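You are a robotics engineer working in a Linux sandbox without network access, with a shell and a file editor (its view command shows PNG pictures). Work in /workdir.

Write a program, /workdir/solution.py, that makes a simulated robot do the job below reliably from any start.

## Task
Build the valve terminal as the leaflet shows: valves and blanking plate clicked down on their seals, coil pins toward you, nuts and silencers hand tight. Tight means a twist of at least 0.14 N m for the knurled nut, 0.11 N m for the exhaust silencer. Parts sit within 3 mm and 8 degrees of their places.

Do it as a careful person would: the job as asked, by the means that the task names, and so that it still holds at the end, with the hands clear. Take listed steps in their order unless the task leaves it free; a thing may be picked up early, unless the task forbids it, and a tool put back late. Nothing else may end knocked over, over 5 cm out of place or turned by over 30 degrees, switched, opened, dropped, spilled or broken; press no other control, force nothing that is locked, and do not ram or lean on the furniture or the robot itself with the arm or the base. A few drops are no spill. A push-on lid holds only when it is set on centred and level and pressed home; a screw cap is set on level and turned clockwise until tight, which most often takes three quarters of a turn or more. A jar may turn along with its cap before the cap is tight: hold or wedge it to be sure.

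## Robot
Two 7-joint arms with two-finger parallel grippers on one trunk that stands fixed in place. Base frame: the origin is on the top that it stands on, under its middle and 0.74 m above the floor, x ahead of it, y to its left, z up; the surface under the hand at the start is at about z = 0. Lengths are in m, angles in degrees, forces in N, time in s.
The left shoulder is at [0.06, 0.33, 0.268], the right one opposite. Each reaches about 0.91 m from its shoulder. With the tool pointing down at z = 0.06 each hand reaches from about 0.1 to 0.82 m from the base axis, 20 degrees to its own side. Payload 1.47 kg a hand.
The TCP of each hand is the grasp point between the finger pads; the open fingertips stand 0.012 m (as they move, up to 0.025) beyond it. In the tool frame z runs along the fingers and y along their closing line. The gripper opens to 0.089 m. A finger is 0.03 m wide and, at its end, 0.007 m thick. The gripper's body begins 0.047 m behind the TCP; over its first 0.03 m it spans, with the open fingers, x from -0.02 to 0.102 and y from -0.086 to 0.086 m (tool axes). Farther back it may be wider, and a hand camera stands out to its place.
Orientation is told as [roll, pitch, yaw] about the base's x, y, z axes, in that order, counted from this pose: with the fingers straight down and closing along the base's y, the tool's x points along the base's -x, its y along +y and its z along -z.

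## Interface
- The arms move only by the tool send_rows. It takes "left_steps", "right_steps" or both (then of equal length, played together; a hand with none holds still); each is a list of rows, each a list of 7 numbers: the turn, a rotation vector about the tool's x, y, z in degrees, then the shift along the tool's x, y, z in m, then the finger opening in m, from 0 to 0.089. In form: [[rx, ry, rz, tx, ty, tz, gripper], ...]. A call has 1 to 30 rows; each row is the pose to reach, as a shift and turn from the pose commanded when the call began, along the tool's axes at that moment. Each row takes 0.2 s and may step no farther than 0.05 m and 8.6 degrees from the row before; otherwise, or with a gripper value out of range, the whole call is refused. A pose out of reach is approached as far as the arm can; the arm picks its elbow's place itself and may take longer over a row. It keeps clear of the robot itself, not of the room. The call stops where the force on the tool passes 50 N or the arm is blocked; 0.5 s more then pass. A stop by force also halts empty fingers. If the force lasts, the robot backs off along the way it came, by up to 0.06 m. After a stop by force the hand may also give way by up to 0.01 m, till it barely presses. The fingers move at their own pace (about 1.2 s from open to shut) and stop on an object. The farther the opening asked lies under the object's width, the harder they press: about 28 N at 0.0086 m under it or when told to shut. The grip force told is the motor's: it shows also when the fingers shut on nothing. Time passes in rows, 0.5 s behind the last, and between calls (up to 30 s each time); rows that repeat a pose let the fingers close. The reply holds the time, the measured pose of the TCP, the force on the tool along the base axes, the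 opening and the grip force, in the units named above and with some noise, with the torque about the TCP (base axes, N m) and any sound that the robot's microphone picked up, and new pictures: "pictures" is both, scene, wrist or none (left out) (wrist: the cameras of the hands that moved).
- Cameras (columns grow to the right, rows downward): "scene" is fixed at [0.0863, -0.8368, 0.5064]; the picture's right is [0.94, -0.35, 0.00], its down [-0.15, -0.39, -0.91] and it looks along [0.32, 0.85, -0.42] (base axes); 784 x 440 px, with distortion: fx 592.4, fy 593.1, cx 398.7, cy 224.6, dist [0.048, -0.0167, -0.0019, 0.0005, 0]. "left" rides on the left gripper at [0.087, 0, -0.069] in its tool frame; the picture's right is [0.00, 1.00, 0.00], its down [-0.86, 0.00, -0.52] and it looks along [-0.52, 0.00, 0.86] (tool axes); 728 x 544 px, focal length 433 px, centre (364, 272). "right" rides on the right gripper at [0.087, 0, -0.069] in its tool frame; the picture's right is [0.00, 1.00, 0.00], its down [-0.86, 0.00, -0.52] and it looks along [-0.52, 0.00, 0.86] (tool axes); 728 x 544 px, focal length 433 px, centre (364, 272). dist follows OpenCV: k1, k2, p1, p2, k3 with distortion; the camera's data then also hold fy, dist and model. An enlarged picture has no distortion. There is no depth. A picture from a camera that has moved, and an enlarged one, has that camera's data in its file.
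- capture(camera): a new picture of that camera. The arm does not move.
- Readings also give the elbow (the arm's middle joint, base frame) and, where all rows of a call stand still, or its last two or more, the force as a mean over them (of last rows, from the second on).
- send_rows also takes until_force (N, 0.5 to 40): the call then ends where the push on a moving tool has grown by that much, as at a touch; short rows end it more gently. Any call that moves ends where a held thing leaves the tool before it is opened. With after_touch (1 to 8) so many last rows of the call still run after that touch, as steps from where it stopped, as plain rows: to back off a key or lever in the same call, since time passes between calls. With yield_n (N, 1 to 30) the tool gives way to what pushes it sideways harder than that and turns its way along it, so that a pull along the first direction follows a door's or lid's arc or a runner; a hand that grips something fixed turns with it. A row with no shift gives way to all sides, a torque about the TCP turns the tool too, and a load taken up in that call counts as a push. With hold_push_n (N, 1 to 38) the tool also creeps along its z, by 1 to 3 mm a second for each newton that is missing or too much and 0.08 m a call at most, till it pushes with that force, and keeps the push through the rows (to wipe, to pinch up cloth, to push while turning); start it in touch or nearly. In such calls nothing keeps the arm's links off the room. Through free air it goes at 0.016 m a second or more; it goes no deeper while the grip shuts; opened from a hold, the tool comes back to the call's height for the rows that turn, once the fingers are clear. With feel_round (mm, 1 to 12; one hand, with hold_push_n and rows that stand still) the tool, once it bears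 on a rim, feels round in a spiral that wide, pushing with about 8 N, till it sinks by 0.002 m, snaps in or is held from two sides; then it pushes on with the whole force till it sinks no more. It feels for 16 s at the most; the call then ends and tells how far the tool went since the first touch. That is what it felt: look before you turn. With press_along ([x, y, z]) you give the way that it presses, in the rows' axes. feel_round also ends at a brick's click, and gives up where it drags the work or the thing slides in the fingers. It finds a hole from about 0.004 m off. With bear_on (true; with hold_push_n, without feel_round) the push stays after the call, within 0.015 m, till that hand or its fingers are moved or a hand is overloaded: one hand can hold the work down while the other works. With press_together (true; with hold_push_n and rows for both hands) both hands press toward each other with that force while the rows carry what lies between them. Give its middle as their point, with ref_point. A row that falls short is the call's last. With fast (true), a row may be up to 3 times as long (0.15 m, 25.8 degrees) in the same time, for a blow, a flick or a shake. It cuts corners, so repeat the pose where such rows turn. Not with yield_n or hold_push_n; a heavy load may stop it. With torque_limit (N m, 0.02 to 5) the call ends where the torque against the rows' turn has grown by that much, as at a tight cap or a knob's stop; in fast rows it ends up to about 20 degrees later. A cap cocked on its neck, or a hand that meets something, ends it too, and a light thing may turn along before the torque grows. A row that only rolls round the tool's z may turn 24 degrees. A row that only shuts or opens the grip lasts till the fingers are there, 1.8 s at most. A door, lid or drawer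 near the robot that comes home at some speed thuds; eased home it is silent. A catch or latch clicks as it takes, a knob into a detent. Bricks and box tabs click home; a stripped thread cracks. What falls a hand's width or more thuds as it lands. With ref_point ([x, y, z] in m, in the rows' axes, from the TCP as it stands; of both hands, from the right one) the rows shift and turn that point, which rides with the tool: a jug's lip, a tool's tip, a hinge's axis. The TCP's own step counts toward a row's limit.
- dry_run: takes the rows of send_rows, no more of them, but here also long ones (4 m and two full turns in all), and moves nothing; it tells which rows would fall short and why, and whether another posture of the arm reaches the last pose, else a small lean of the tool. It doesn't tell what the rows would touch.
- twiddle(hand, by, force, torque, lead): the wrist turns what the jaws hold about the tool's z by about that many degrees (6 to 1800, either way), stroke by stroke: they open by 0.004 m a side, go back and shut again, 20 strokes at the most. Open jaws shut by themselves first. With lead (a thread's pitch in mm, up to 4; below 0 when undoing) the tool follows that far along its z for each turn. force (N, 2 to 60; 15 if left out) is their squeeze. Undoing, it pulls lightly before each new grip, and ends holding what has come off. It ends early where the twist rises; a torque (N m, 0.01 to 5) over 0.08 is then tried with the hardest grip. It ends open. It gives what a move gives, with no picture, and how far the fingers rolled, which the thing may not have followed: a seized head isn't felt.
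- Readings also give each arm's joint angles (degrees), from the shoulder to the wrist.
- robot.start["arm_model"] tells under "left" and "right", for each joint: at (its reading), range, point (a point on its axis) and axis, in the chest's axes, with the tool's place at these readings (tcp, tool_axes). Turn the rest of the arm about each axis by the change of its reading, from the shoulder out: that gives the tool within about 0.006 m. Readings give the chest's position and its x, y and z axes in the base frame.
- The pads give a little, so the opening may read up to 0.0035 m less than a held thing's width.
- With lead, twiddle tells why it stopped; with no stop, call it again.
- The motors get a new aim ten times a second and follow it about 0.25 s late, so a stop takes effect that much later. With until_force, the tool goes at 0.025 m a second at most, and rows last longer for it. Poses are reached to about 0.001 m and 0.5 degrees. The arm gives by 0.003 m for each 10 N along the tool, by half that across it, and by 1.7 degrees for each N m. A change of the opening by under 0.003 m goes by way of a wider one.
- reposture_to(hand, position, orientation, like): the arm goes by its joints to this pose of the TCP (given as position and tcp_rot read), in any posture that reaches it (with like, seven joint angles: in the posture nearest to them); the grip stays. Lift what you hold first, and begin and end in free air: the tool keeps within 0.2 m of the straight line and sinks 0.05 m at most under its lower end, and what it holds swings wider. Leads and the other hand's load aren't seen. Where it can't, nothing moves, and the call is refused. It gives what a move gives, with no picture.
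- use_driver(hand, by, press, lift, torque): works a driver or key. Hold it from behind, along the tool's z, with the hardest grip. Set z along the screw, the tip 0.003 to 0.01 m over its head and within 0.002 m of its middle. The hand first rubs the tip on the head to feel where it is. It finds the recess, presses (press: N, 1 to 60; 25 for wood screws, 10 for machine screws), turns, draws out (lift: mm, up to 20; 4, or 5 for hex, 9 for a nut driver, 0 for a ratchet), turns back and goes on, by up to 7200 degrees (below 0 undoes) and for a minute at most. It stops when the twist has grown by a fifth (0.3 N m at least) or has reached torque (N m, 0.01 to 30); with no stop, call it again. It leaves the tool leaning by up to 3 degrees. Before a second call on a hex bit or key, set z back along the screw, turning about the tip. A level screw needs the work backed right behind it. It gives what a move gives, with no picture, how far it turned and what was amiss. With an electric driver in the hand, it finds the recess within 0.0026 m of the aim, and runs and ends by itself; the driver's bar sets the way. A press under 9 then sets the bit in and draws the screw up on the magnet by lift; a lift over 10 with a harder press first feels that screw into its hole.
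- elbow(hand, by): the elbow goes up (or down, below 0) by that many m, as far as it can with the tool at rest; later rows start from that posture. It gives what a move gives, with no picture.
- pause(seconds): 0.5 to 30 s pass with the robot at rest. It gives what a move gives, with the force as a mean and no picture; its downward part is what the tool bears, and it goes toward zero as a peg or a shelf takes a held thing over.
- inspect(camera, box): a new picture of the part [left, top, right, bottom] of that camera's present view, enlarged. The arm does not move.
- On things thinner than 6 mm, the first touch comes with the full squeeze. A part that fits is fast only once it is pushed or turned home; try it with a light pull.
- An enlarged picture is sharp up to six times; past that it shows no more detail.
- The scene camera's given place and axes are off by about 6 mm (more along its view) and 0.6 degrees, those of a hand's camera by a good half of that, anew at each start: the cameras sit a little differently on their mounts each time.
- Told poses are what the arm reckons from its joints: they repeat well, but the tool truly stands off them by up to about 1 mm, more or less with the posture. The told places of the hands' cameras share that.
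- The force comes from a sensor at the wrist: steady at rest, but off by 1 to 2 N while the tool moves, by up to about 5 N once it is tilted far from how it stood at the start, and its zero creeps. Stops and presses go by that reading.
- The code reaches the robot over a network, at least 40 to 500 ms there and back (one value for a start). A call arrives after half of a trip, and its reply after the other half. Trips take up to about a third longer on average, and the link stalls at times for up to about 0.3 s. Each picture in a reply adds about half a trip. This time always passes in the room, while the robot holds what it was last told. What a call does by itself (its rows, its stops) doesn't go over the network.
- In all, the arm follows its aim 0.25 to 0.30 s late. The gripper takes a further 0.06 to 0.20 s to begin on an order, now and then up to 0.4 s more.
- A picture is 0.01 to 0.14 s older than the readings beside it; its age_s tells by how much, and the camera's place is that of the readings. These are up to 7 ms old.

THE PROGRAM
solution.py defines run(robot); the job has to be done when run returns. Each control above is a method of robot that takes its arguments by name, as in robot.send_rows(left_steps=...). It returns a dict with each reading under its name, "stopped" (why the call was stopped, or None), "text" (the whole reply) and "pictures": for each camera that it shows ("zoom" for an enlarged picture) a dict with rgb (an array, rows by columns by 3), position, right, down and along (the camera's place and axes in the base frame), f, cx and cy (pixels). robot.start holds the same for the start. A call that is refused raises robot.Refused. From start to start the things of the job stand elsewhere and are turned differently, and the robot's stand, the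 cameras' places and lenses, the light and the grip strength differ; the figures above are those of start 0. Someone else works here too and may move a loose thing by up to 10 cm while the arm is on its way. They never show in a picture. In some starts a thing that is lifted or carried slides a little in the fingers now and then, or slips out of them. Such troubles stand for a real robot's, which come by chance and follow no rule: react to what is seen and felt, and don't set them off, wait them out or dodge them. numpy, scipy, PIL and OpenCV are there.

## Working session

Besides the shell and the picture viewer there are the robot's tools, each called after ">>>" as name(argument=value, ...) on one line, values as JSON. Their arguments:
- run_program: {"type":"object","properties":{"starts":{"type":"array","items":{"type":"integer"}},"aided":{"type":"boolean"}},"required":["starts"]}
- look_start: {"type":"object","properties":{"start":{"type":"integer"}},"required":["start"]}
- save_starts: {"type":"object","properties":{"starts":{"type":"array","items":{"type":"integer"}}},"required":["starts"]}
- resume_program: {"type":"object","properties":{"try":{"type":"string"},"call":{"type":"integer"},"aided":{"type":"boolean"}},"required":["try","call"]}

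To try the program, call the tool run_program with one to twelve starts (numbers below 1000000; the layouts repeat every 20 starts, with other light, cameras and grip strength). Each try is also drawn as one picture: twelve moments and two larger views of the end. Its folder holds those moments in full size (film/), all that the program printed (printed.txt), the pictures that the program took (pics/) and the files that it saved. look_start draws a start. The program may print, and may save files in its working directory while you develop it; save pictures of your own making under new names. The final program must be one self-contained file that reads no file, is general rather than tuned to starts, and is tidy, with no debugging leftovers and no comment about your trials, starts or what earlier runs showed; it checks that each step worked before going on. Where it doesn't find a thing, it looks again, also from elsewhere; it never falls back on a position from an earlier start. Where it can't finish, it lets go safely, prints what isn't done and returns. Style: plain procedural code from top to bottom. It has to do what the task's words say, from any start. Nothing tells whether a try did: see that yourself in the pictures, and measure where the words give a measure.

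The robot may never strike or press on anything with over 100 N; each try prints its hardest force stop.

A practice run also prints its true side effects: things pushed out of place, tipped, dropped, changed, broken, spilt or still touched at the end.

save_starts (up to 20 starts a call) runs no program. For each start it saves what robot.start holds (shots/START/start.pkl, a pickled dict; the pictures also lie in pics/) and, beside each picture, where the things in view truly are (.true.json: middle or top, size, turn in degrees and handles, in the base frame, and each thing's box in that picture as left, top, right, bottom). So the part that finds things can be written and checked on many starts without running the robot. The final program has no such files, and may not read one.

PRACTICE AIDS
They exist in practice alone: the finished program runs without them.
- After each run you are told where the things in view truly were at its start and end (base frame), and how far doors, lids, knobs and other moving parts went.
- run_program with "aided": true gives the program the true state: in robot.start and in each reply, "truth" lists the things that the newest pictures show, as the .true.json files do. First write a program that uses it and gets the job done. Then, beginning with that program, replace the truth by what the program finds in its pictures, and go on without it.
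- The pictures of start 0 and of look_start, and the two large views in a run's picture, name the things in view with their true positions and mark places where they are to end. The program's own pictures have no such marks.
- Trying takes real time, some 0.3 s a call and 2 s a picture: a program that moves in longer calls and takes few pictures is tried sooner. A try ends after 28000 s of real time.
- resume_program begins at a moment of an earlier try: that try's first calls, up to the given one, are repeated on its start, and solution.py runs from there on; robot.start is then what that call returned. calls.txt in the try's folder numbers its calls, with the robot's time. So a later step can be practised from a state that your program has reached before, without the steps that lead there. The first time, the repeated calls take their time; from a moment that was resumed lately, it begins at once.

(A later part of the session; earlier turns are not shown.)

```bash
cd /workdir; cat src/e_move.py src/f_stock.py
```

```text
# ---------------------------------------------------------------- moving the arms

SIDE = {"left": 1, "right": -1}
SHOULDER = {"left": shift(60, 330), "right": shift(60, -330)}
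DOWN = np.diag([-1.0, 1.0, -1.0, 1.0])
CAMERA = shift(86.6, 0, -69.8) @ turn(y=-31.15) @ turn(z=90)
WIDE = 89.0
HEADROOM = 80.0
REST_JOINTS = [-55, -30, 0, 132, 0, 77, 0]


def tool_pose(cell, hand):
    pose = shift(*np.multiply(cell["reading"][hand + "_position"], 1000))
    pose[:3, :3] = Rotation.from_euler("xyz", cell["reading"][hand + "_tcp_rot"], degrees=True).as_matrix()
    return pose @ DOWN


def opening(cell, hand):
    return 1000 * cell["reading"][hand + "_gripper_width"]


def bearing(hand, pose):
    x, y = pose[:2, 3] - SHOULDER[hand][:2, 3]
    return np.degrees(np.arctan2(y, x))


def wrist_roll(hand, pose):
    """How far the tool is turned about the upright from the middle of the wrist's range."""
    flat = pose @ DOWN
    return wrap(np.degrees(np.arctan2(flat[1, 0] - flat[0, 1], flat[0, 0] + flat[1, 1])) - bearing(hand, pose) - 180)


def line(hand, start, end, step=45.0, swing=8.0):
    """Poses on the straight way to the end, turning the way round that the wrist can follow."""
    yaw0, yaw1 = (wrist_roll(hand, pose) + bearing(hand, pose) + 180 for pose in (start, end))
    tilt0, tilt1 = rotation_vector(start @ DOWN @ turn(z=-yaw0)), rotation_vector(end @ DOWN @ turn(z=-yaw1))
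    way = end[:3, 3] - start[:3, 3]
    count = int(max(np.linalg.norm(way) / step, (abs(yaw1 - yaw0) + 1.5 * np.linalg.norm(tilt1 - tilt0)) / swing)) + 1
    return [shift(*(start[:3, 3] + t * way)) @ turn(*(tilt0 + t * (tilt1 - tilt0)))
            @ turn(z=yaw0 + t * (yaw1 - yaw0)) @ DOWN for t in np.arange(1, count + 1) / count]


def rows_for(cell, hand, poses):
    back, last, rows = inverse(cell["aim"][hand]), np.zeros(3), []
    for pose in poses:
        short = rotation_vector(back @ pose)
        long = short - 360 * unit(short)
        last = short if np.linalg.norm(short - last) <= np.linalg.norm(long - last) else long
        rows.append([float(x) for x in (*last, *(back @ pose)[:3, 3] / 1000, cell["grip"][hand] / 1000)])
    return {hand + "_steps": rows}


def command(cell, control, **arguments):
    """Use one of the robot's controls and keep its readings. Tells whether the robot took the call."""
    try:
        cell["reading"] = getattr(cell["robot"], control)(**arguments)
    except cell["robot"].Refused as refusal:  #dbg except cell["robot"].Refused:
        note("REFUSED", control, refusal)  #dbg
        return False
    return True


def send(cell, hand, poses, **options):
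    """Lead the tool through these poses. Tells whether it came to the last one without a stop."""
    for i in range(0, len(poses), 30):
        if not command(cell, "send_rows", **rows_for(cell, hand, poses[i:i + 30]), **options):
            return False
        cell["aim"][hand], reached = poses[i:i + 30][-1], tool_pose(cell, hand)
        trace(cell, hand, options)  #dbg
        astray = np.linalg.norm((reached - cell["aim"][hand])[:3, 3]) > 8 or angle_between(reached, cell["aim"][hand]) > 4
        if cell["reading"]["stopped"] or astray:
            cell["aim"][hand] = reached
            return False
    return True


def glide(cell, hand, pose, step=20.0, **options):
    return send(cell, hand, line(hand, cell["aim"][hand], pose, step), **options)


def set_grip(cell, hand, width):
    rows = 2 + int(abs(width - opening(cell, hand)) / 14)
    cell["grip"][hand] = float(np.clip(width, 0, WIDE))
    send(cell, hand, [cell["aim"][hand]] * rows)


def clearance(cloud, pose, boxes):
    """The least distance, up to 15 mm, between the points and the boxes that ride with the pose."""
    local = pose[:3, :3].T @ (cloud - pose[:3, 3]).T
    for axis in range(3):
        local = local[:, (local[axis] > boxes[:, axis].min() - 15) & (local[axis] < boxes[:, axis].max() + 15)]
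    beyond = np.maximum(boxes[:, :, :1] - local, local - boxes[:, :, 1:])
    return (np.linalg.norm(np.maximum(beyond, 0), axis=1) + np.minimum(beyond.max(1), 0)).min(initial=15.0)


def lowest(pose, boxes):
    return pose[2, 3] + (boxes * pose[2, :3, None]).min(2).sum(1).min()


def known_things(cell, without=None):
    return cell["fixed"] + [(SHAPES[part["kind"]], part["pose"]) for part in cell["parts"] if part is not without]


def obstacles(cell, without=None):
    return np.vstack([cell["clutter"]] + [apply(pose, shape["skin"]) for shape, pose in known_things(cell, without)])


def route(hand, start, end, cloud, boxes):
    """The corners of a way up, across and down that keeps clear of the obstacles."""
    level = max(max(pose[2, 3], pose[2, 3] + HEADROOM - lowest(pose, boxes)) for pose in (start, end))
    one, other = (shift(z=level - pose[2, 3]) @ pose for pose in (start, end))
    way = [one] + line(hand, one, other, 10, 5)
    halfway = way[len(way) // 2]
    radii = [apart(pose, SHOULDER[hand]) for pose in way]
    arc = SHOULDER[hand] @ turn(z=(bearing(hand, start) + bearing(hand, end)) / 2) @ shift(340)
    detours = [[], [shift(*(arc - halfway)[:2, 3]) @ halfway], [shift(330 - halfway[0, 3]) @ halfway]]
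    if min(radii) < min(radii[0], radii[-1], 280) - 15:
        detours = detours[1:]
    best = -np.inf, None
    for lift, detour in itertools.product((0, 20, 40, 70, 120, 200), detours):
        stops = [start] + [shift(z=lift) @ pose for pose in [one] + detour + [other]] + [end]
        way = [pose for a, b in zip(stops, stops[1:]) for pose in line(hand, a, b, 25, 15) if pose[2, 3] > level - 1]
        room = min(clearance(cloud, pose, boxes) + (0 if pose[2, 3] > level + lift - 1 else 10) for pose in way)
        best = max(best, (room - lift / 50 - len(detour), stops), key=first)
        if room > 12:
            break
    return best[1]


def travel(cell, hand, end, load=None):
    """Bring the tool to this pose through free air; the load is the part that it holds."""
    boxes = gripper_boxes(max(cell["grip"][hand], opening(cell, hand)))
    if load:
        boxes = with_load(boxes, load["kind"], load["held"])
    stops = route(hand, cell["aim"][hand], end, obstacles(cell, load), boxes)
    legs = [line(hand, a, b, 45, 14) + [b] for a, b in zip(stops, stops[1:]) if not np.allclose(a, b)]
    return send(cell, hand, sum(legs, []) + [end], fast=True)


def with_load(boxes, kind, held):
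    corners = apply(held, SHAPES[kind]["corners"])
    return np.vstack([boxes, [np.c_[corners.min(0), corners.max(0)]]])


def in_reach(cell, hand, stops):
    stops = [cell["aim"][hand]] + stops
    poses = [pose for a, b in zip(stops, stops[1:]) if not np.allclose(a, b) for pose in line(hand, a, b, 250, 60)]
    try:
        text = cell["robot"].dry_run(**rows_for(cell, hand, poses[:30]))["text"]
    except cell["robot"].Refused as refusal:
        note("dry run refused", refusal)  #dbg
        return False
    if "fall short" in text: note("dry", text[:260].replace("\n", " "))  #dbg
    return "fall short" not in text


def rest_pose(hand):
    return SHOULDER[hand] @ turn(z=55 * SIDE[hand]) @ shift(330, 0, 300) @ turn(z=180) @ DOWN


def twisted(cell, hand):
    joints = cell["reading"][hand + "_joint angles"]
    return abs(joints[0]) > 140 or abs(joints[2]) > 100 or abs(joints[4]) > 70


def parked(cell, hand):
    return apart(cell["aim"][hand], rest_pose(hand)) < 20


def park(cell, hand):
    """Put the arm out to its side, with its elbow up."""
    pose = rest_pose(hand)
    if not parked(cell, hand):
        travel(cell, hand, pose)
    if np.abs(np.subtract(cell["reading"][hand + "_joint angles"], REST_JOINTS)).max() > 35:
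        command(cell, "reposture_to", hand=hand, position=list(pose[:3, 3] / 1000), orientation=[0, 0, heading(pose)],
                like=REST_JOINTS)
        cell["aim"][hand] = tool_pose(cell, hand)


def give_way(cell, hand):
    """Clear the bench for this hand."""
    other = "right" if hand == "left" else "left"
    if not parked(cell, other):
        park(cell, other)


def look(cell, hand):
    picture = cell["robot"].capture(camera=hand)["pictures"][hand]
    told = shift(*np.multiply(picture["position"], 1000))
    told[:3, :3] = Rotation.from_matrix(np.transpose([picture[axis] for axis in ("right", "down", "along")])).as_matrix()
    view = {"rgb": np.asarray(picture["rgb"]), "told": told, "pose": told @ cell["mount"][hand], "f": picture["f"],
            "centre": np.array([picture["cx"], picture["cy"]]) - 0.5, "tint": cell["tint"][hand],
            "open": np.ones(picture["rgb"].shape[:2], bool)}
    view["fingers"] = finger_shape(opening(cell, hand)), told @ inverse(CAMERA)
    view["open"] = ~outline_mask(view, [view["fingers"]], 3)
    keep(cell, hand, view)  #dbg
    return view


# ---------------------------------------------------------------- knowing what lies where

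KIT = {("seal", "orange"): 5, ("valve", "yellow"): 1, ("valve", "green"): 1, ("valve", "red"): 1, ("valve", "blue"): 1,
       ("coil", "black"): 4, ("silencer", "brown"): 2, ("blank", "grey"): 1, ("nut", "grey"): 4}
PASS_MARK = {"seal": 0.35, "valve": 0.25, "coil": 0.36, "silencer": 0.3, "blank": 0.27, "nut": 0.32}


def viewpoint(cell, x, y, z, yaw=180, pitch=0):
    return cell["manifold"] @ shift(x, y, z) @ turn(y=pitch) @ turn(z=yaw) @ DOWN


def look_from(cell, hand, poses):
    give_way(cell, hand)
    views = []
    for pose in poses:
        cell["grip"][hand] = WIDE
        travel(cell, hand, pose)
        views.append(look(cell, hand))
    return views


def look_round(cell, place, height):
    """Views of a place from three sides."""
    above = shift(*place[:2], height)
    hand = min(SIDE, key=lambda hand: abs(apart(above, SHOULDER[hand]) - 400) + 130 * parked(cell, hand))
    cloud, boxes, poses = obstacles(cell), gripper_boxes(WIDE), []
    for roll in (-120, 0, 120) if wrist_roll(hand, cell["aim"][hand]) < 0 else (120, 0, -120):
        for inward in np.linspace(0, 1, 11):
            pose = shift(*inward * (cell["manifold"] - above)[:2, 3]) @ above
            pose = pose @ turn(z=bearing(hand, pose) + 180 + roll) @ DOWN @ shift(25)
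            if clearance(cloud, pose, boxes) > 14 and 220 < apart(pose, SHOULDER[hand]) < 620:
                break
        poses.append(pose)
    return look_from(cell, hand, poses)


def bench_area(cell):
    return np.array([0, cell["manifold"][1, 3] - 460]), (760, 950)


def survey(cell):
    """Find the manifold, true up both cameras on it and map the bench. Tells whether that worked."""
    for x, y in itertools.product((360, 440, 280), (80, -80, 240)):
        cell["manifold"] = find_manifold(*look_from(cell, "left", [shift(x, y, 310) @ turn(z=180) @ DOWN]))
        if cell["manifold"] is not None:
            break
    else:
        return False
    everything, measured = [], []
    for hand, side in SIDE.items():
        for rise in (0, 25, 50):
            views = look_from(cell, hand, [shift(z=rise) @ pose for pose in (
                viewpoint(cell, 60, 230 * side, 310, pitch=-25), viewpoint(cell, -30, 230 * side, 300),
                shift(270, 60 * side, 280) @ turn(z=180) @ DOWN, viewpoint(cell, 0, 110 * side, 240, 180 + 90 * side),
                viewpoint(cell, 10, 0, 230, pitch=-10), viewpoint(cell, 0, -60 * side, 170, 180 - 90 * side))])
            fit = fit_mount(views, cell["manifold"])
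            if fit:
                break
        else:
            return False
        cell["mount"][hand], cell["manifold"] = fit
        cell["tint"][hand] = bench_tint(views, cell["manifold"])
        everything += [dict(view, pose=view["told"] @ fit[0], tint=cell["tint"][hand]) for view in views]
        measured.append([*fit[1][:2, 3], heading(fit[1])])
        note("mount", hand, fit[0][:3, 3], rotation_vector(fit[0]), measured[-1])  #dbg
    x, y, angle = np.mean(measured, axis=0)
    cell["manifold"] = shift(x, y) @ turn(z=angle)
    cell["fixed"].append((SHAPES["manifold"], cell["manifold"]))
    leaflet = find_leaflet(everything, cell["manifold"])
    if leaflet is not None:
        cell["fixed"].append((SHAPES["leaflet"], leaflet))
    for kind, colour in KIT:
        for pose in newcomers(cell, everything, kind, colour, [resting(kind, z=RACK * (kind == "seal"))]):
            remember(cell, kind, colour, pose)
        if kind == "seal" and len(cell["parts"]) > 1:
            places = sorted((part["pose"][:2, 3] for part in cell["parts"]), key=lambda place: place[1])
            along = places[-1] - places[0]
            cell["fixed"].append((SHAPES["rack"], shift(*(places[0] + along / 2))
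                                  @ turn(z=np.degrees(np.arctan2(-along[0], along[1])))))
    cell["clutter"] = find_clutter(everything, bench_area(cell), known_things(cell))
    parts = [(SHAPES[part["kind"]], part["pose"]) for part in cell["parts"]]
    without_parts = [dict(view, open=view["open"] & ~outline_mask(view, parts, 6)) for view in everything]
    cell["backdrop"] = {(kind, colour): without_parts for kind, colour in KIT if not lacking(cell, kind, colour)}
    return True


def lacking(cell, kind, colour):
    """How many parts of this sort have no known place."""
    return KIT[kind, colour] - sum((part["kind"], part["colour"]) == (kind, colour) for part in cell["parts"])


def loose_parts(cell, kind, colour):
    return [part for part in cell["parts"] if (part["kind"], part["colour"], part["mounted"]) == (kind, colour, False)]


def remember(cell, kind, colour, pose):
    cell["parts"].append({"kind": kind, "colour": colour, "pose": pose, "mounted": False})
    cell["clutter"] = cell["clutter"][gap_to(SHAPES[kind], pose, cell["clutter"]) > 20]


def forget(cell, part):
    cell["parts"] = [other for other in cell["parts"] if other is not part]


def stands_out(cell, views, kind, colour, points):
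    """Whether the views show more of the part's colour at these points than the bench has without its parts."""
    backdrop = cell["backdrop"].get((kind, colour), [])
    return colour_share(views, colour, points) > 1.3 * colour_share(backdrop, colour, points)


def newcomers(cell, views, kind, colour, rests):
    """The poses of those parts of one sort in the views whose places aren't known."""
    if not lacking(cell, kind, colour):
        return []
    found = find_parts(views, kind, colour, bench_area(cell), rests, known_things(cell))
    for score, pose in found[:lacking(cell, kind, colour) + 1]: note("found" if score > PASS_MARK[kind] else "rejected", kind, colour, score, pose, stands_out(cell, views, kind, colour, apply(pose, CORES[kind])))  #dbg
    return [pose for score, pose in found if score > PASS_MARK[kind]
            and stands_out(cell, views, kind, colour, apply(pose, CORES[kind]))][:lacking(cell, kind, colour)]


def recheck(cell, views, part):
    """Measure a loose part anew if the views show its place, or forget it if it is gone. Tells whether it was seen."""
    kind, middle = part["kind"], middle_of(part["kind"], part["pose"])
    views = best_views(views, middle, BLOB_SIZE[kind], known_things(cell, part))
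    if not views or in_sight(views[0], project(views[0], apply(part["pose"], SHAPES[kind]["skin"]))).mean() < 0.8:
        return False
    others = nearby(known_things(cell, part), middle)
    _, pose = sweep(views, SHAPES[kind], part["pose"], lattice(8, 1), 1.0, others)
    score, pose = settle(views, kind, part["colour"], pose, others)
    if score < 0.5:
        fresh, turned = fit_part(views, kind, part["colour"], middle, [pose], others)
        score, pose = (fresh, turned) if fresh > 1.15 * score else (score, pose)
    note("   again" if score > PASS_MARK[kind] else "lost", kind, part["colour"], score, pose)  #dbg
    if score > PASS_MARK[kind]:
        part["pose"] = pose
    else:
        forget(cell, part)
    return score > PASS_MARK[kind]


def take_stock(cell, views):
    """Bring the places of the loose parts up to date. Gives those that were seen about where they had been."""
    seen = [part for part in cell["parts"] if not part["mounted"] and recheck(cell, views, part)]
    for kind, colour in KIT:
        for pose in newcomers(cell, views, kind, colour, all_rests(kind)):
            remember(cell, kind, colour, pose)
    return seen


def suspects(cell, views, kind, colour, area):
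    """Places at any height with a patch of the part's colour that nothing known accounts for."""
    alike = [(SHAPES[part["kind"]], part["pose"]) for part in cell["parts"] if part["colour"] == colour
             or colour == "grey" and part["kind"] in PATCHES]
    return [place for place in blobs(views, kind, colour, range(4, 115, 8), area, alike)[:40]
            if stands_out(cell, views, kind, colour, place + lattice(6, 3)) and not nearby(alike, place, 3)]


def examine(cell, kind, colour, place):
    """Look closely at a place, and note the part that lies there, however it lies."""
    views, others = look_round(cell, place, 170), known_things(cell)
    near = [spot for spot in suspects(cell, views, kind, colour, (place[:2] - 80, (160, 160)))
            if np.linalg.norm((spot - place)[:2]) < 40]
    place = near[0] if near else place
    score, pose = fit_part(views, kind, colour, place, all_rests(kind), others)
    note("examined", kind, place, score, pose, truth_near(cell, kind, place))  #dbg
    if score < 0.45 or nearby(others, place, 45):
        fresh, askew = fit_askew(views, kind, colour, place, others)
        note("askew", fresh, askew)  #dbg
        score, pose = (fresh, askew) if fresh > 1.12 * score else (score, pose)
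    if score > PASS_MARK[kind]:
        remember(cell, kind, colour, pose)


def search(cell, kind, colour, places):
    """Look round these places, one after the other, until a missing part of this sort shows."""
    missing, tried = lacking(cell, kind, colour), []
    for station in places:
        views = look_round(cell, station, 240)
        spots = [middle_of(kind, pose) for pose in newcomers(cell, views, kind, colour, all_rests(kind))]
        for spot in spots + suspects(cell, views, kind, colour, bench_area(cell))[:2]:
            if all(np.linalg.norm((spot - other)[:2]) > 25 for other in tried):
                tried.append(spot)
                examine(cell, kind, colour, spot)
                if lacking(cell, kind, colour) < missing:
                    return


def search_everywhere(cell, kind, colour):
    search(cell, kind, colour, apply(cell["manifold"], [
        (0, 0, 0), (-130, 100, 0), (70, 100, 0), (70, 320, 0), (-110, 320, 0),
        (-130, -100, 0), (70, -100, 0), (70, -290, 0), (-110, -290, 0)]))
```

```bash
cd /workdir; cat src/g_plan.py
```

```text
# ---------------------------------------------------------------- choosing a grasp

ENDS, FLANKS, FACES = [turn(z=90), turn(z=270)], [turn(), turn(z=180)], [turn(x=90), turn(x=-90)]
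ALL_ROUND = [turn(z=angle) for angle in range(0, 360, 20)]
# Point between the pads, turns of the hand about the part, width, how far the tips pass the point, drawback.
HOLDS = {
    "seal": [((0, 0, 2.2), ENDS, 48, 5.5, 0), ((0, 0, 2.2), ENDS, 48, 1.4, 3), ((0, 0, 2.2), FLANKS, 30, 1.2, 6)],
    "blank": [((0, 0, 9), ENDS, 50, 6, 0), ((0, 0, 9), FLANKS, 30, 6, 4)],
    "valve": [((0, 0, 18), ENDS, 50, 13, 0), ((0, 0, 18), ENDS, 50, 4, 2), ((0, 0, 18), FLANKS, 30, 10, 4),
              ((9, 0, 48), ALL_ROUND, 10, 11, 10)],
    "coil": [((0, 0, 13), FLANKS, 28, 7, 0), ((0, 0, 15), FLANKS, 28, 0, 3), ((-3, 0, 21), ENDS, 36, 2.5, 8),
             ((0, 0, 13.3), FACES, 26.7, 7, 0)],
    "nut": [((0, 0, 5.5), ALL_ROUND, 18.6, 4, 0), ((0, 0, 5.5), ALL_ROUND, 18.6, 2.5, 2)],
    "silencer": [((0, 0, 40), ALL_ROUND, 19.6, 6, 0)],
}
# Heights above the seat at which a part is let go where the fingers have no room further down: it slides the rest.
SLIDES = {"seal": (4.5,), "coil": (0, 23)}
PLAY = 10.0
REGRASP = 16.0


def grasps(kind, pose):
    """The ways to hold a part that lies so: the tool's pose in the part's frame, the width and a drawback."""
    for point, turns, width, depth, drawback in HOLDS[kind]:
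        tips = gripper_boxes(width)[:2]
        for about, pitch in itertools.product(turns, range(-180, 180, 15)):
            facing = shift(*point) @ about @ turn(y=pitch)
            tilt = lean(pose @ facing)
            for aside in (0, -9, 9) if tilt < 76 and abs((pose @ facing)[2, 1]) < 0.35 else ():
                take = pose @ facing @ DOWN @ shift(aside, 0, depth - tip_reach(width))
                sunk = max(0, 0.7 - lowest(take, tips))
                if sunk < 0.1 + 5 * np.sin(np.radians(tilt)):
                    yield inverse(pose) @ shift(z=sunk) @ take, width, drawback + tilt / 8 + abs(aside) / 3 + sunk


def rough_grasps(kind, pose):
    """Grasps from straight above for a part that lies anyhow: it settles between the pads."""
    middle = middle_of(kind, pose)
    for angle, depth, aside in itertools.product(range(0, 360, 15), (min(7, middle[2] - 1), 0, -6), (0, -9, 9)):
        facing = shift(*middle) @ turn(z=angle) @ DOWN @ shift(aside)
        skin = apply(inverse(facing) @ pose, SHAPES[kind]["skin"])
        across = skin[(np.abs(skin[:, 0]) < 16) & (skin[:, 2] < depth + 2), 1]
        if skin[:, 2].min() < depth - 3 and len(across):
            width = np.ptp(across)
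            take = facing @ shift(0, across.min() + width / 2, depth - tip_reach(width))
            square = np.abs((inverse(pose) @ take)[:3, 1]).max()
            yield inverse(pose) @ take, width, 45 + width / 8 + 40 * (1 - square) - depth / 2 + abs(aside) / 3


def strain(hand, pose):
    """How awkward a pose is for the arm."""
    reach = apart(pose @ shift(z=-200), SHOULDER[hand])
    return max(0, abs(wrist_roll(hand, pose)) - 110) ** 2 / 300 + max(0, 290 - reach, reach - 590) ** 2 / 900


def crowding(cloud, poses, width, opened):
    """A drawback that grows as the opened hand comes near the obstacles at these poses."""
    boxes, tips = gripper_boxes(opened), lowest(poses[0], gripper_boxes(width))
    cloud = cloud[cloud[:, 2] > tips - 0.5]
    room = np.inf if lowest(poses[0], boxes[2:]) > 2 and tips > -2 else -np.inf
    for pose in poses:
        if room > -1:
            room = min(room, clearance(cloud, pose, boxes))
    return max(0, 5 - room) ** 2 if room > -1 else np.inf


def stand_off(pose, width):
    """The pose from which the hand looks at a part before it goes in: back along the fingers."""
    back = pose @ shift(z=-70)
    return shift(z=max(0, HEADROOM - lowest(back, gripper_boxes(width))) * (lean(pose @ DOWN) < 20)) @ back


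def free_spots(cell, hand, part):
    """A few places on the bench, well apart and with room for the hand, where a part can be put down."""
    spots = apply(cell["manifold"], list(itertools.product(range(-150, 101, 25), range(-325, 401, 25), [0])))
    room, _ = cKDTree(obstacles(cell, part)[:, :2]).query(spots[:, :2])
    reach = np.linalg.norm(spots - SHOULDER[hand][:3, 3], axis=1)
    costs = np.maximum(0, 80 - room) ** 2 / 3 + np.linalg.norm(spots - part["pose"][:3, 3], axis=1) / 4 + abs(reach - 420)
    chosen = []
    for spot in spots[np.argsort(costs)][:60]:
        if all(np.linalg.norm(spot - other) > 70 for other in chosen):
            chosen.append(spot)
    return [shift(*spot) for spot in chosen[:4]]


def releases(part, grasp):
    """How the part could be let go on the bench so that it comes to rest upright, or a step nearer to that.

    Gives a drawback, its pose in the fingers and its pose at rest: it may tip the last bit by itself.
    """
    kind, corners = part["kind"], SHAPES[part["kind"]]["edges"][:, :3]
    halfway = {"coil": [(0, 90)], "blank": [(90, 0), (-90, 0)], "valve": [(0, -90), (90, 0), (-90, 0)]}.get(kind, [])
    for tilt, short in itertools.product([(0, 0)] + halfway * int(lean(part["pose"]) > 60), (0, -15, 15, -30, 30)):
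        rest = resting(kind, tilt)
        axis = (rest @ grasp)[:3, 1]
        held, further = (turn(*(angle * axis)) @ rest for angle in (short, short + 12 * np.sign(short)))
        heights = [middle_of(kind, pose)[2] - apply(pose, corners)[:, 2].min() for pose in (held, further)]
        same = any(tilt) and rest[2, :3] @ part["pose"][2, :3] > 0.9
        if abs(axis[2]) < 0.1 and heights[1] >= heights[0] and lean(held @ grasp @ DOWN) < 76 and not same:
            pivot = corners[apply(held, corners)[:, 2].argmin()]
            held = shift(*(apply(rest, pivot) - apply(held, pivot))) @ held
            yield REGRASP + lean(rest) / 6 + lean(held @ grasp @ DOWN) / 12 + abs(short) / 8, held, rest


def goals(cloud, part, plan, seat, spots):
    """Where this grasp can bring the part, with the drawback of each: to its seat or to a free spot."""
    kind, hand, grasp, width = part["kind"], plan["hand"], plan["grasp"], plan["width"]
    found = []
    if mountable(part, grasp):
        angles = range(0, 360, SYMMETRY[kind]) if SYMMETRY[kind] > 1 else [105 - wrist_roll(hand, seat @ grasp)]
        for angle, short in itertools.product(angles, SLIDES.get(kind, (0,))):
            goal = seat @ turn(z=angle)
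            cost = short / 15 + crowding(cloud, [shift(z=short) @ goal @ grasp], width, width + 7) / 20
            found.append((cost, {"goal": goal, "rest": goal, "short": short, "direct": True}))
    for (cost, held, rest), spot in itertools.product(releases(part, grasp), spots):
        for roll in (0,) if lean(held @ grasp @ DOWN) < 20 else range(-120, 121, 60):
            at = spot @ turn(z=roll - wrist_roll(hand, spot @ held @ grasp))
            leave = at @ held @ grasp
            found.append((cost + crowding(cloud, [leave, leave @ shift(z=-65)], width, width + 30),
                          {"goal": at @ held, "rest": at @ rest, "short": 0, "direct": False}))
    roll = wrist_roll(hand, part["pose"] @ grasp)
    return sorted(((cost + strain(hand, end["goal"] @ grasp) + abs(roll - wrist_roll(hand, end["goal"] @ grasp)) / 300, end)
                   for cost, end in found if cost < np.inf), key=first)


def mountable(part, grasp):
    return lean(part["pose"]) < 5 and lean(grasp @ DOWN) < 1 and not (part["kind"] == "valve" and grasp[2, 3] > 50)


def plans(cell, part, seat, rough):
    """The ways to take the part, each with its goals, the best first. A rough grasp has no goals."""
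    kind, pose, cloud = part["kind"], part["pose"], obstacles(cell, part)
    spots = {hand: free_spots(cell, hand, part) for hand in SIDE}
    holds = [(*hold, True) for hold in rough_grasps(kind, pose)]
    holds += [] if rough else [(*hold, False) for hold in grasps(kind, pose)]
    drafts = []
    for hand, (grasp, width, drawback, anyhow) in itertools.product(SIDE, holds):
        cost = drawback + strain(hand, pose @ grasp) + parked(cell, hand)
        least = cost + REGRASP * (not anyhow and not mountable(part, grasp))
        drafts.append((least, len(drafts), cost, {"hand": hand, "grasp": grasp, "width": width, "rough": anyhow}, None))
    heapq.heapify(drafts)
    while drafts and drafts[0][0] < 130:
        _, number, cost, plan, ends = heapq.heappop(drafts)
        if ends is not None:
            yield dict(plan, cost=cost), [end for _, end in ends]  #dbg yield plan, [end for _, end in ends]
            continue
        width, take, ends = plan["width"], pose @ plan["grasp"], []
        cost += crowding(cloud, [take, take @ shift(z=-30), stand_off(take, width + PLAY)], width, width + PLAY)
        if cost < np.inf and clearance(SHAPES[kind]["skin"], plan["grasp"], gripper_boxes(width + 3)) > -0.5:
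            if not plan["rough"]:
                ends = goals(cloud, part, plan, seat, spots[plan["hand"]])
                cost += ends[0][0] if ends else np.inf
            heapq.heappush(drafts, (cost, number, cost, plan, ends))


def choose_plan(cell, part, seat, rough):
    """The best plan that the arm can follow, or None."""
    cloud, refused = obstacles(cell, part), []
    for plan, ends in itertools.islice(plans(cell, part, seat, rough), 150):
        hand, take, boxes = plan["hand"], part["pose"] @ plan["grasp"], gripper_boxes(plan["width"] + PLAY)
        if any(hand == other and angle_between(take, pose) < 10 for other, pose in refused):
            continue
        give_way(cell, hand)
        above = stand_off(take, plan["width"] + PLAY)
        for end in ends[:1] * 2 + [end for end in ends[1:4] if end["direct"] == ends[0]["direct"]] or [{}] * 2:
            way = route(hand, cell["aim"][hand], above, cloud, boxes) + [take]
            if end:
                leave = end["goal"] @ plan["grasp"]
                way += route(hand, above, shift(z=70) @ leave, cloud, boxes) + [leave]
            if in_reach(cell, hand, way):
                note("plan", hand, "rough" if plan["rough"] else "direct" if end["direct"] else "put down", plan["cost"], "w", plan["width"], part["pose"], take @ DOWN, *([leave @ DOWN, end["goal"], end["short"]] if end else []))  #dbg
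                return {**plan, **end}
            park(cell, hand)
        refused.append((hand, take))
    return None
```

```bash
cd /workdir; cat src/h_job.py; cat my/dbg.py my/build.py my/pdrop.py
```

```text
# ---------------------------------------------------------------- handling one part

SQUEEZE = {"seal": 6.0}
# How far above its seat a part first meets the pins, the stem or the port.
ENTRY = {"seal": 12, "blank": 8, "valve": 8, "coil": 36, "nut": 9, "silencer": 11}
# The torque to tighten to (N m) and the length of the thread.
THREADS = {"nut": (0.2, 7.5), "silencer": (0.18, 5.0)}
LEAD = 1.25


def holding(cell, hand, width):
    return cell["reading"][hand + "_gripper_force"] > 4 and max(1, width - 5) < opening(cell, hand) < width + 3


def heard(cell, sound):
    return any(row.startswith("heard") and sound in row for row in cell["reading"]["text"].splitlines())


def measure_held(cell, part, view, sliding):
    """Find how the part sits in the fingers. Tells whether the picture bears that out."""
    tool, kind, fingers = view["fingers"][1], part["kind"], [view["fingers"]]
    views = [dict(view, open=np.ones_like(view["open"]))]
    guesses = [(*sweep(views, SHAPES[kind], tool @ part["held"], lattice(1.5, 0.5, tool[:3, :2].T), 0.6, fingers),
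                [3, 1, 0.1, 0.2, 0.3])]
    for tilt in (0, -6, 6, -12, 12) if sliding else ():
        pose = moved(tool @ part["held"], tool @ shift(z=15), [0, 0, 0, 0, tilt, 0])
        score, pose = sweep(views, SHAPES[kind], pose, lattice(12, 1, tool[:3, 0:3:2].T), 0.6, fingers)
        guesses.append((0.9 * score, pose, [5, 1, 5, 0.5, 10]))
    _, pose, freedom = max(guesses, key=first)
    pose, share = refine(views, SHAPES[kind], pose, np.array(freedom + [2 * (SYMMETRY[kind] > 1)]), (1.5, 1, 0.6), fingers, tool)
    note("held", share, likeness(views, kind, pose, fingers), "change", (inverse(tool) @ pose)[:3, 3] - part["held"][:3, 3], rotation_vector(inverse(tool) @ pose @ inverse(part["held"])), [g[0] for g in guesses])  #dbg
    part["held"] = inverse(tool) @ pose
    return share > 0.45 and likeness(views, kind, pose, fingers) > 0.6


def back_away(cell, hand, width):
    """Open the fingers a little and draw the hand back from what it held."""
    set_grip(cell, hand, width + 7)
    glide(cell, hand, cell["aim"][hand] @ shift(z=-20), 8)
    glide(cell, hand, cell["aim"][hand] @ shift(z=-45))


def comes_free(cell, hand):
    """Raise what the hand grips a little, with no more than a light pull. Tells whether it came along."""
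    return glide(cell, hand, shift(z=12) @ cell["aim"][hand], 4, until_force=12)


def approach(cell, part, plan):
    """Go to the part and look at it once more. Gives the pose to grip it in, or None if it isn't as planned."""
    hand, planned = plan["hand"], part["pose"]
    cell["grip"][hand] = min(WIDE, plan["width"] + PLAY)
    arrived = travel(cell, hand, stand_off(planned @ plan["grasp"], cell["grip"][hand]))
    view = look(cell, hand)
    seen = any(other is part for other in take_stock(cell, [view]))
    note("close look", arrived, seen, (part["pose"] - planned)[:3, 3], angle_between(planned, part["pose"]), truth_gap(cell, part["kind"], part["pose"]))  #dbg
    take = part["pose"] @ plan["grasp"]
    if not (arrived and seen) or apart(planned, part["pose"]) > 6 or angle_between(planned, part["pose"]) > 8:
        return None
    if clearance(obstacles(cell, part), take, gripper_boxes(cell["grip"][hand])) < -2:
        return None
    return shift(*(cell["aim"][hand] - view["fingers"][1])[:3, 3]) @ take


def pick_up(cell, part, plan, take):
    """Grip the part and lift it. Tells whether the hand holds it."""
    hand, above = plan["hand"], cell["aim"][plan["hand"]]
    if not glide(cell, hand, take, 5, until_force=7) and not plan["rough"]:
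        if np.linalg.norm((cell["aim"][hand] - take)[:3, 3]) > 3:
            glide(cell, hand, above)
            return False
    set_grip(cell, hand, 0 if plan["rough"] else plan["width"] - SQUEEZE.get(part["kind"], 10.0))
    part["held"] = inverse(plan["grasp"])
    if plan["rough"]:
        plan["width"] = opening(cell, hand) + 1
    elif holding(cell, hand, plan["width"]):
        view = look(cell, hand)
        part["held"][2, 3] = (inverse(view["fingers"][1]) @ part["pose"])[2, 3]
        measure_held(cell, part, view, False)
    if holding(cell, hand, plan["width"]) and comes_free(cell, hand) and glide(cell, hand, above, 15):
        return True
    note("no hold", opening(cell, hand))  #dbg
    back_away(cell, hand, max(plan["width"], opening(cell, hand)))
    return False


def as_seen(cell, view, seat, others):
    """Where this view shows the seat, going by the edges of the manifold and the mounted parts near it."""
    things = [(SHAPES["manifold"], cell["manifold"])]
    things += [(SHAPES[part["kind"]], part["pose"]) for part in cell["parts"] if part["mounted"]]
    edges = np.vstack([np.c_[apply(pose, shape["edges"][:, :3]),
                             (shape["edges"][:, 3:12].reshape(-1, 3) @ pose[:3, :3].T).reshape(-1, 9),
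                             shape["edges"][:, 12]] for shape, pose in things])
    near = np.linalg.norm(edges[:, :2] - seat[:2, 3], axis=1) < (24 if seat[2, 3] > 50 else 65)
    marks = {"edges": edges[near], "corners": seat[None, :3, 3],
             "planes": [planes @ inverse(pose) for shape, pose in things for planes in shape["planes"]]}
    _, error = sweep([view], marks, np.eye(4), lattice(3, 0.5), 0.6, others)
    error, share = refine([view], marks, error, np.array([3, 3, 0.3, 0, 0, 0]), (1.2, 0.8, 0.6), others)
    note("marks", share, error[:3, 3])  #dbg
    return error @ seat if share > 0.4 else seat


def aim(cell, part, plan):
    """Bring the held part right above its goal, by what the camera shows of both. Gives the goal as seen, or None."""
    hand, kind, goal = plan["hand"], part["kind"], plan["goal"]
    moved_on = travel(cell, hand, shift(z=ENTRY[kind] + 22) @ goal @ inverse(part["held"]), part)
    for attempt in range(5):
        if not (moved_on and holding(cell, hand, plan["width"])):
            return None
        view = look(cell, hand)
        if not measure_held(cell, part, view, True) and plan["direct"]:
            return None
        now = view["fingers"][1] @ part["held"]
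        if plan["direct"] and attempt < 2:
            goal = as_seen(cell, view, plan["goal"], [view["fingers"], (SHAPES[kind], now)])
        note("off", (now - goal)[:3, 3], rotation_vector(now @ inverse(goal)))  #dbg
        over = shift(z=ENTRY[kind] + 6) @ goal
        straight = angle_between(now, over) < (1.5 if attempt else 0.7)
        if attempt == 4 or straight and attempt and apart(now, over) < (0.5 if plan["direct"] else 3):
            break
        change = shift(*(over - now)[:3, 3]) if straight else over @ inverse(now)
        moved_on = glide(cell, hand, change @ cell["aim"][hand], 5)
    return goal


def height_above(cell, hand, part, goal):
    return (tool_pose(cell, hand) @ part["held"] - goal)[2, 3]


def lower(cell, hand, part, goal, force, beyond):
    """Lower the part toward the goal, and so far beyond it, until it bears."""
    glide(cell, hand, shift(z=-height_above(cell, hand, part, goal) - beyond) @ cell["aim"][hand], 1.5, until_force=force)
    note("lowered", (tool_pose(cell, hand) @ part["held"] - goal)[:3, 3], cell["reading"][hand + "_contact_force"])  #dbg


def feel_in(cell, hand, force):
    send(cell, hand, [cell["aim"][hand]] * 3, hold_push_n=force, feel_round=3)
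    cell["aim"][hand] = tool_pose(cell, hand)


def slide_on(cell, part, plan, goal):
    """Thread a seal onto its pins or a coil onto its stem. Tells whether it went on."""
    hand, release = plan["hand"], shift(z=plan["short"]) @ goal
    lower(cell, hand, part, release, 5, 2)
    if height_above(cell, hand, part, release) > 2.5 and holding(cell, hand, plan["width"]):
        feel_in(cell, hand, 8)
        note("felt", (tool_pose(cell, hand) @ part["held"] - goal)[:3, 3])  #dbg
        glide(cell, hand, shift(z=max(0, -1 - height_above(cell, hand, part, release))) @ cell["aim"][hand], 3)
    return height_above(cell, hand, part, release) < 2.5


def click_down(cell, part, plan, goal):
    """Press a valve or the blanking plate onto its seal. Tells whether it latched."""
    hand = plan["hand"]
    lower(cell, hand, part, goal, 10, 5)
    for force in (15, 25):
        if not heard(cell, "snap") and holding(cell, hand, plan["width"]):
            feel_in(cell, hand, force)
            note("felt", (tool_pose(cell, hand) @ part["held"] - goal)[:3, 3])  #dbg
    return heard(cell, "snap") or height_above(cell, hand, part, goal) < 1.5 and not comes_free(cell, hand)


def screw_tight(cell, part, plan, goal):
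    """Start a nut or silencer on its thread and turn it clockwise. Tells whether it came tight."""
    hand, width, (torque, length) = plan["hand"], plan["width"], THREADS[part["kind"]]
    lower(cell, hand, part, goal, 3.5, 0)
    if height_above(cell, hand, part, goal) > length + 3 and holding(cell, hand, width):
        feel_in(cell, hand, 4)
        note("felt", (tool_pose(cell, hand) @ part["held"] - goal)[:3, 3])  #dbg
    if height_above(cell, hand, part, goal) > length + 3 or not holding(cell, hand, width):
        return False
    axis = cell["aim"][hand] @ shift(*part["held"][:2, 3])
    sweep_left = 160 + SIDE[hand] * cell["reading"][hand + "_joint angles"][6]
    send(cell, hand, [moved(cell["aim"][hand], axis, [0, 0, 0, 0, 0, angle]) for angle in np.arange(8, sweep_left, 8)],
         hold_push_n=3, torque_limit=torque)
    note("first", height_above(cell, hand, part, goal), cell["reading"][hand + "_contact_force"])  #dbg
    cell["aim"][hand][2, 3] = tool_pose(cell, hand)[2, 3]
    set_grip(cell, hand, width + 7)
    grip_height = {"nut": 2.5, "silencer": 32}[part["kind"]] + tip_reach(width)
    for count in range(7):
        rise = max(length - 2 * LEAD * count, 2 * LEAD)
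        ready = shift(*axis[:2, 3], goal[2, 3] + grip_height + rise) @ turn(z=bearing(hand, axis) + 220) @ DOWN
        send(cell, hand, line(hand, cell["aim"][hand], ready, 10, 18) + [ready], fast=True)
        if not command(cell, "twiddle", hand=hand, by=720, lead=LEAD, torque=torque):
            return False
        cell["aim"][hand], cell["grip"][hand] = tool_pose(cell, hand), opening(cell, hand)
        note("twiddle", extra(cell["reading"]), cell["reading"]["stopped"], tool_pose(cell, hand) @ DOWN)  #dbg
        if "rose to the torque" in cell["reading"]["text"] and 2 * LEAD * (count + 1) > length - 2:
            return True
    return False


FASTEN = {"seal": slide_on, "coil": slide_on, "valve": click_down, "blank": click_down,
          "nut": screw_tight, "silencer": screw_tight}


def sits(cell, view, part, seat):
    """Whether the view shows the part on its seat."""
    kind, others = part["kind"], nearby(known_things(cell, part), seat[:3, 3])
    seat = as_seen(cell, view, seat, [(SHAPES[kind], seat)])
    _, pose = sweep([view], SHAPES[kind], seat, lattice(2, 0.5), 0.6, others)
    pose, share = refine([view], SHAPES[kind], pose, np.array([3, 3, 0.5, 2, 2, 5 * (SYMMETRY[kind] > 1)]), (1.5, 1, 0.7), others)
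    note("sits", share, likeness([view], kind, pose, others), (pose - seat)[:3, 3], rotation_vector(pose @ inverse(seat)), truth_near(cell, kind, middle_of(kind, seat)))  #dbg
    return (share > 0.35 and apart(pose, seat) < 2.2 and angle_between(pose, seat) < 6
            and likeness([view], kind, pose, others) > 0.6)


def set_aside(cell, part, plan):
    """Put what the hand holds down on a free spot, just as it is held. Gives that place."""
    hand = plan["hand"]
    spot, now = free_spots(cell, hand, part)[0], cell["aim"][hand]
    over = spot @ shift(z=90) @ shift(*-now[:3, 3]) @ now
    over = moved(over, spot, [0, 0, 0, 0, 0, -wrist_roll(hand, over)])
    if travel(cell, hand, over, part):
        down = shift(z=-lowest(over, gripper_boxes(plan["width"]))) @ over
        glide(cell, hand, down, 3, until_force=4)
    note("set aside", cell["aim"][hand] @ DOWN)  #dbg


def deliver(cell, part, plan):
    """Carry the held part to its goal and leave it there. Tells whether it is where the plan wanted it."""
    hand, width, placed = plan["hand"], plan["width"], False
    for _ in range(0 if plan["rough"] else 3):
        goal = aim(cell, part, plan) if holding(cell, hand, width) and not placed else None
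        if goal is None:
            continue
        if plan["direct"]:
            placed = FASTEN[part["kind"]](cell, part, plan, goal)
        else:
            lower(cell, hand, part, goal, 4, 3)
            placed = True
        if not placed and holding(cell, hand, width) and not comes_free(cell, hand):
            set_grip(cell, hand, width + 7)
    if not placed and holding(cell, hand, opening(cell, hand)):
        set_aside(cell, part, plan)
    back_away(cell, hand, width)
    if placed and plan["direct"] and not sits(cell, look(cell, hand), part, plan["rest"]):
        return any(sits(cell, view, part, plan["rest"]) for view in look_round(cell, plan["rest"][:3, 3], 180))
    return placed


def install(cell, kind, colour, seat):
    """Fetch a part of this sort and mount it on the seat. Tells whether that worked."""
    for attempt in range(20):
        if not loose_parts(cell, kind, colour):
            search_everywhere(cell, kind, colour)
        if not loose_parts(cell, kind, colour):
            return False
        for hand in SIDE:
            if twisted(cell, hand):
                park(cell, hand)
        part, plan = next_move(cell, kind, colour, seat, attempt in (6, 10, 14))
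        if plan is None:
            return False
        take = approach(cell, part, plan)
        if take is None:
            continue
        if pick_up(cell, part, plan, take) and deliver(cell, part, plan):
            part.update(pose=plan["rest"], mounted=plan["direct"])
            if part["mounted"]:
                return True
        else:
            forget(cell, part)
            search(cell, kind, colour, [cell["aim"][plan["hand"]][:3, 3], part["pose"][:3, 3]])
    return False


def next_move(cell, kind, colour, seat, rough):
    """A part to take and the plan for it: one of this sort, or else one that is in their way."""
    wanted = sorted(loose_parts(cell, kind, colour), key=lambda part: apart(part["pose"], seat))
    for part in wanted:
        plan = choose_plan(cell, part, seat, rough)
        if plan:
            return part, plan
    return None, None


# ---------------------------------------------------------------- the job

STATIONS = {"yellow": 2, "green": 1, "red": -1, "blue": -2}


def steps():
    """The leaflet's steps in order: the part, its colour and its seat on the manifold."""
    valves = [(colour, PITCH * station) for colour, station in STATIONS.items()]
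    return ([("seal", "orange", shift(0, PITCH * station, DECK)) for station in range(2, -3, -1)]
            + [("blank", "grey", shift(0, 0, 34.4))]
            + [("valve", colour, shift(0, y, 34.4)) for colour, y in valves]
            + [("coil", "black", shift(9, y, 64.4)) for _, y in valves]
            + [("nut", "grey", shift(9, y, 91.3)) for _, y in valves]
            + [("silencer", "brown", shift(0, y, 19.3)) for y in (122, -122)])


def run(robot):
    cell = {"robot": robot, "reading": robot.start, "parts": [], "fixed": [(SHAPES["robot"], np.eye(4))],
            "clutter": np.zeros((0, 3)), "backdrop": {}, "mount": dict.fromkeys(SIDE, np.eye(4)),
            "tint": dict.fromkeys(SIDE), "grip": dict.fromkeys(SIDE, WIDE)}
    cell["aim"] = {hand: tool_pose(cell, hand) for hand in SIDE}
    left = steps()
    left, resumed = resume(cell, left)  #dbg
    if resumed or survey(cell):  #dbg if survey(cell):
        while left:
            kind, colour, seat = left[0]
            checkpoint(cell, left)  #dbg
            if not install(cell, kind, colour, cell["manifold"] @ seat):
                break
            left.pop(0)
    for hand in SIDE:
        park(cell, hand)
    print("Not done: " + ", ".join(f"{colour} {kind}" for kind, colour, _ in left) if left else "The terminal is built.")


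# ---- development helpers
import pickle, time, os, sys
CALLS = [0]
RESUME = None
def fmt(x):
    if isinstance(x, np.ndarray) and x.shape == (4, 4):
        return "<%.1f %.1f %.1f y%.0f%s>" % (*x[:3, 3], heading(x), " l%.0f" % lean(x) if lean(x) > 1 else "")
    if isinstance(x, (np.ndarray, list, tuple)):
        return "[" + " ".join(fmt(v) for v in x) + "]"
    if isinstance(x, (float, np.floating)):
        return "%.2f" % x if abs(x) < 1 else "%.1f" % x
    return str(x)
def note(*a):
    with open("notes.txt", "a") as f: print("#%d" % CALLS[0], *[fmt(x) for x in a], file=f)
def extra(r):
    return [l for l in r["text"].split("\n") if l.strip() and not l.startswith(("left_", "right_", "chest", "time_s", "left joints", "right joints"))]
def trace(cell, hand, options):
    r = cell["reading"]
    with open("trace.txt", "a") as f:
        print(CALLS[0], r["time_s"], hand, fmt(tool_pose(cell, hand) @ DOWN), fmt((tool_pose(cell, hand) - cell["aim"][hand])[:3, 3]), "w", fmt(opening(cell, hand)), r[hand + "_gripper_force"], "F", fmt(r[hand + "_contact_force"]), "J", [round(j) for j in r[hand + "_joint angles"]], options, extra(r), file=f)
    e = [l for l in extra(r) if not ("until_force" in options and "as much as was asked" in l)]
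    if e: note("   >", " | ".join(e)[:300])
def keep(cell, hand, view):
    pickle.dump(dict({k: v for k, v in view.items() if k in ("told", "pose", "f", "centre", "tint")}, hand=hand, tool=view["fingers"][1], width=opening(cell, hand), cell=plain(cell)), open("v%03d.pkl" % CALLS[0], "wb"))
def plain(cell):
    c = {k: v for k, v in cell.items() if k not in ("robot", "reading", "parts", "fixed", "backdrop")}
    c["clutter"] = c["clutter"].astype(np.float16)
    c["parts"] = [{k: v for k, v in p.items() if k != "seen in"} for p in cell["parts"]]
    c["fixed"] = [([k for k in SHAPES if SHAPES[k] is s][0], p) for s, p in cell["fixed"]]
    return c
NAMES = {'seal': 'seal plate', 'valve': 'switching valve', 'blank': 'blanking plate', 'coil': 'solenoid coil', 'nut': 'knurled nut', 'silencer': 'exhaust silencer'}
def truth_gap(cell, kind, pose):
    T = cell["reading"].get("truth") or []
    T = T["things"] if isinstance(T, dict) else T
    c = apply(pose, [-3 * (kind == "coil"), 0, 0])
    g = [np.r_[np.array(t["centre"][:2]), t["foot_top_z"][0]] * 1000 - c for t in T if t["name"] == NAMES[kind] and "foot_top_z" in t]
    g = [x for x in g if np.linalg.norm(x) < 25]
    return "truth" + fmt(min(g, key=np.linalg.norm)) if g else ""
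def truth_near(cell, kind, place):
    T = LAST[0].get("truth") or []
    T = T["things"] if isinstance(T, dict) else T
    T = [t for t in T if t["name"] == NAMES[kind] and np.linalg.norm(np.array(t["centre"]) * 1000 - place) < 60]
    t = min(T, key=lambda t: np.linalg.norm(np.array(t["centre"]) * 1000 - place), default=None)
    return "TRUE %s y%s t%s" % ([round(x * 1000) for x in t["centre"]], t.get("yaw", -90) + 90, t.get("tilt")) if t else ""
LAST = [{}]
def checkpoint(cell, left):
    note("=====", 20 - len(left), left[0][0], left[0][1], "t", cell["reading"]["time_s"], "real %.0f" % (time.time() - T0))
    pickle.dump((plain(cell), len(left), CALLS[0]), open("cp%02d.pkl" % (20 - len(left)), "wb"))
class Counted:
    def __init__(self, robot): self.r = robot; self.Refused = robot.Refused
    def __getattr__(self, name):
        def call(**k):
            CALLS[0] += 1
            r = getattr(self.r, name)(**k)
            if name == "capture": LAST[0] = r
            return r
        return call
def resume(cell, left):
    global T0
    T0 = time.time()
    cell["robot"] = Counted(cell["robot"])
    if RESUME is None:
        return left, False
    c, n, CALLS[0] = pickle.loads(RESUME)
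    c["fixed"] = [(SHAPES[k], p) for k, p in c["fixed"]]; c["clutter"] = c["clutter"].astype(float)
    cell.update(c)
    cell["reading"] = cell["robot"].pause(seconds=0.5)
    return left[-n:], True
#!/usr/bin/env python3
# build.py            -> development build
# build.py cpNN.pkl   -> development build that resumes from a checkpoint
# build.py final      -> clean build
import sys,glob,re,pickle
s=''.join(open(f).read().rstrip('\n')+'\n\n\n' for f in sorted(glob.glob('/workdir/src/[a-z]_*.py'))).rstrip('\n')+'\n'
a=sys.argv[1] if len(sys.argv)>1 else ''
if a=='final':
    out=[]
    for l in s.split('\n'):
        if '#dbg' in l:
            alt=l.split('#dbg')[1].strip()
            if alt: out.append(re.match(' *',l).group()+alt)
        else: out.append(l)
    s='\n'.join(out)
else:
    s+=open('/workdir/my/dbg.py').read()
    for a in sys.argv[1:]:
        if a.endswith('.py'): s+='\n'+open(a).read()
        else: b=open(a,'rb').read();s+='RESUME = %r\n'%b;print('call',pickle.loads(b)[2])
compile(s,'solution.py','exec')
open('/workdir/solution.py','w').write(s);print(len(s.split('\n')),'lines')
import random
RNG = random.Random()
_rows_for, _send = rows_for, send
DROP = [None]; DROPS = [0]
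def rows_for(cell, hand, poses):
    r = _rows_for(cell, hand, poses)
    if DROP[0] is not None:
        for row in r[hand + "_steps"][DROP[0]:]: row[6] = min(0.089, (opening(cell, hand) + 5) / 1000)
    return r
def send(cell, hand, poses, **options):
    f, names = sys._getframe(), []
    while f: names.append(f.f_code.co_name); f = f.f_back
    carrying = cell["reading"][hand + "_gripper_force"] > 4 and opening(cell, hand) > 3 and set(options) <= {"fast"} and "set_grip" not in names
    p = 0.25 if "pick_up" in names else 0.75 if "travel" in names and "aim" in names else 0.7 if "aim" in names else 0
    if carrying and DROPS[0] < 1 and RNG.random() < p:
        DROPS[0] += 1
        k = RNG.randrange(0, max(1, min(len(poses), 26) - 2))
        DROP[0] = k
        _send(cell, hand, (poses + poses[-1:] * 4)[:k + 4], **options)
        DROP[0] = None
        note("DROP", names[1:3], cell["aim"][hand] @ DOWN)
        _send(cell, hand, [cell["aim"][hand]] * 3)
        return False
    return _send(cell, hand, poses, **options)
_checkpoint = checkpoint
def checkpoint(cell, left):
    DROPS[0] = 0; RNG.seed(int(cell["manifold"][1, 3] * 1000) + len(left))
    _checkpoint(cell, left)
_steps = steps
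def steps():
    s = _steps()
    return [s[i] for i in (0, 1, 2, 5, 6, 7, 10, 11, 14, 18, 19)]
_install = install
def install(cell, kind, colour, seat):
    done = _install(cell, kind, colour, seat)
    if not done: note("FAILED", kind, colour); print("failed", kind, colour)
    return done or kind in ("blank", "nut", "silencer") or kind == "coil" and sum(p["mounted"] for p in cell["parts"] if p["kind"] == "coil")
```

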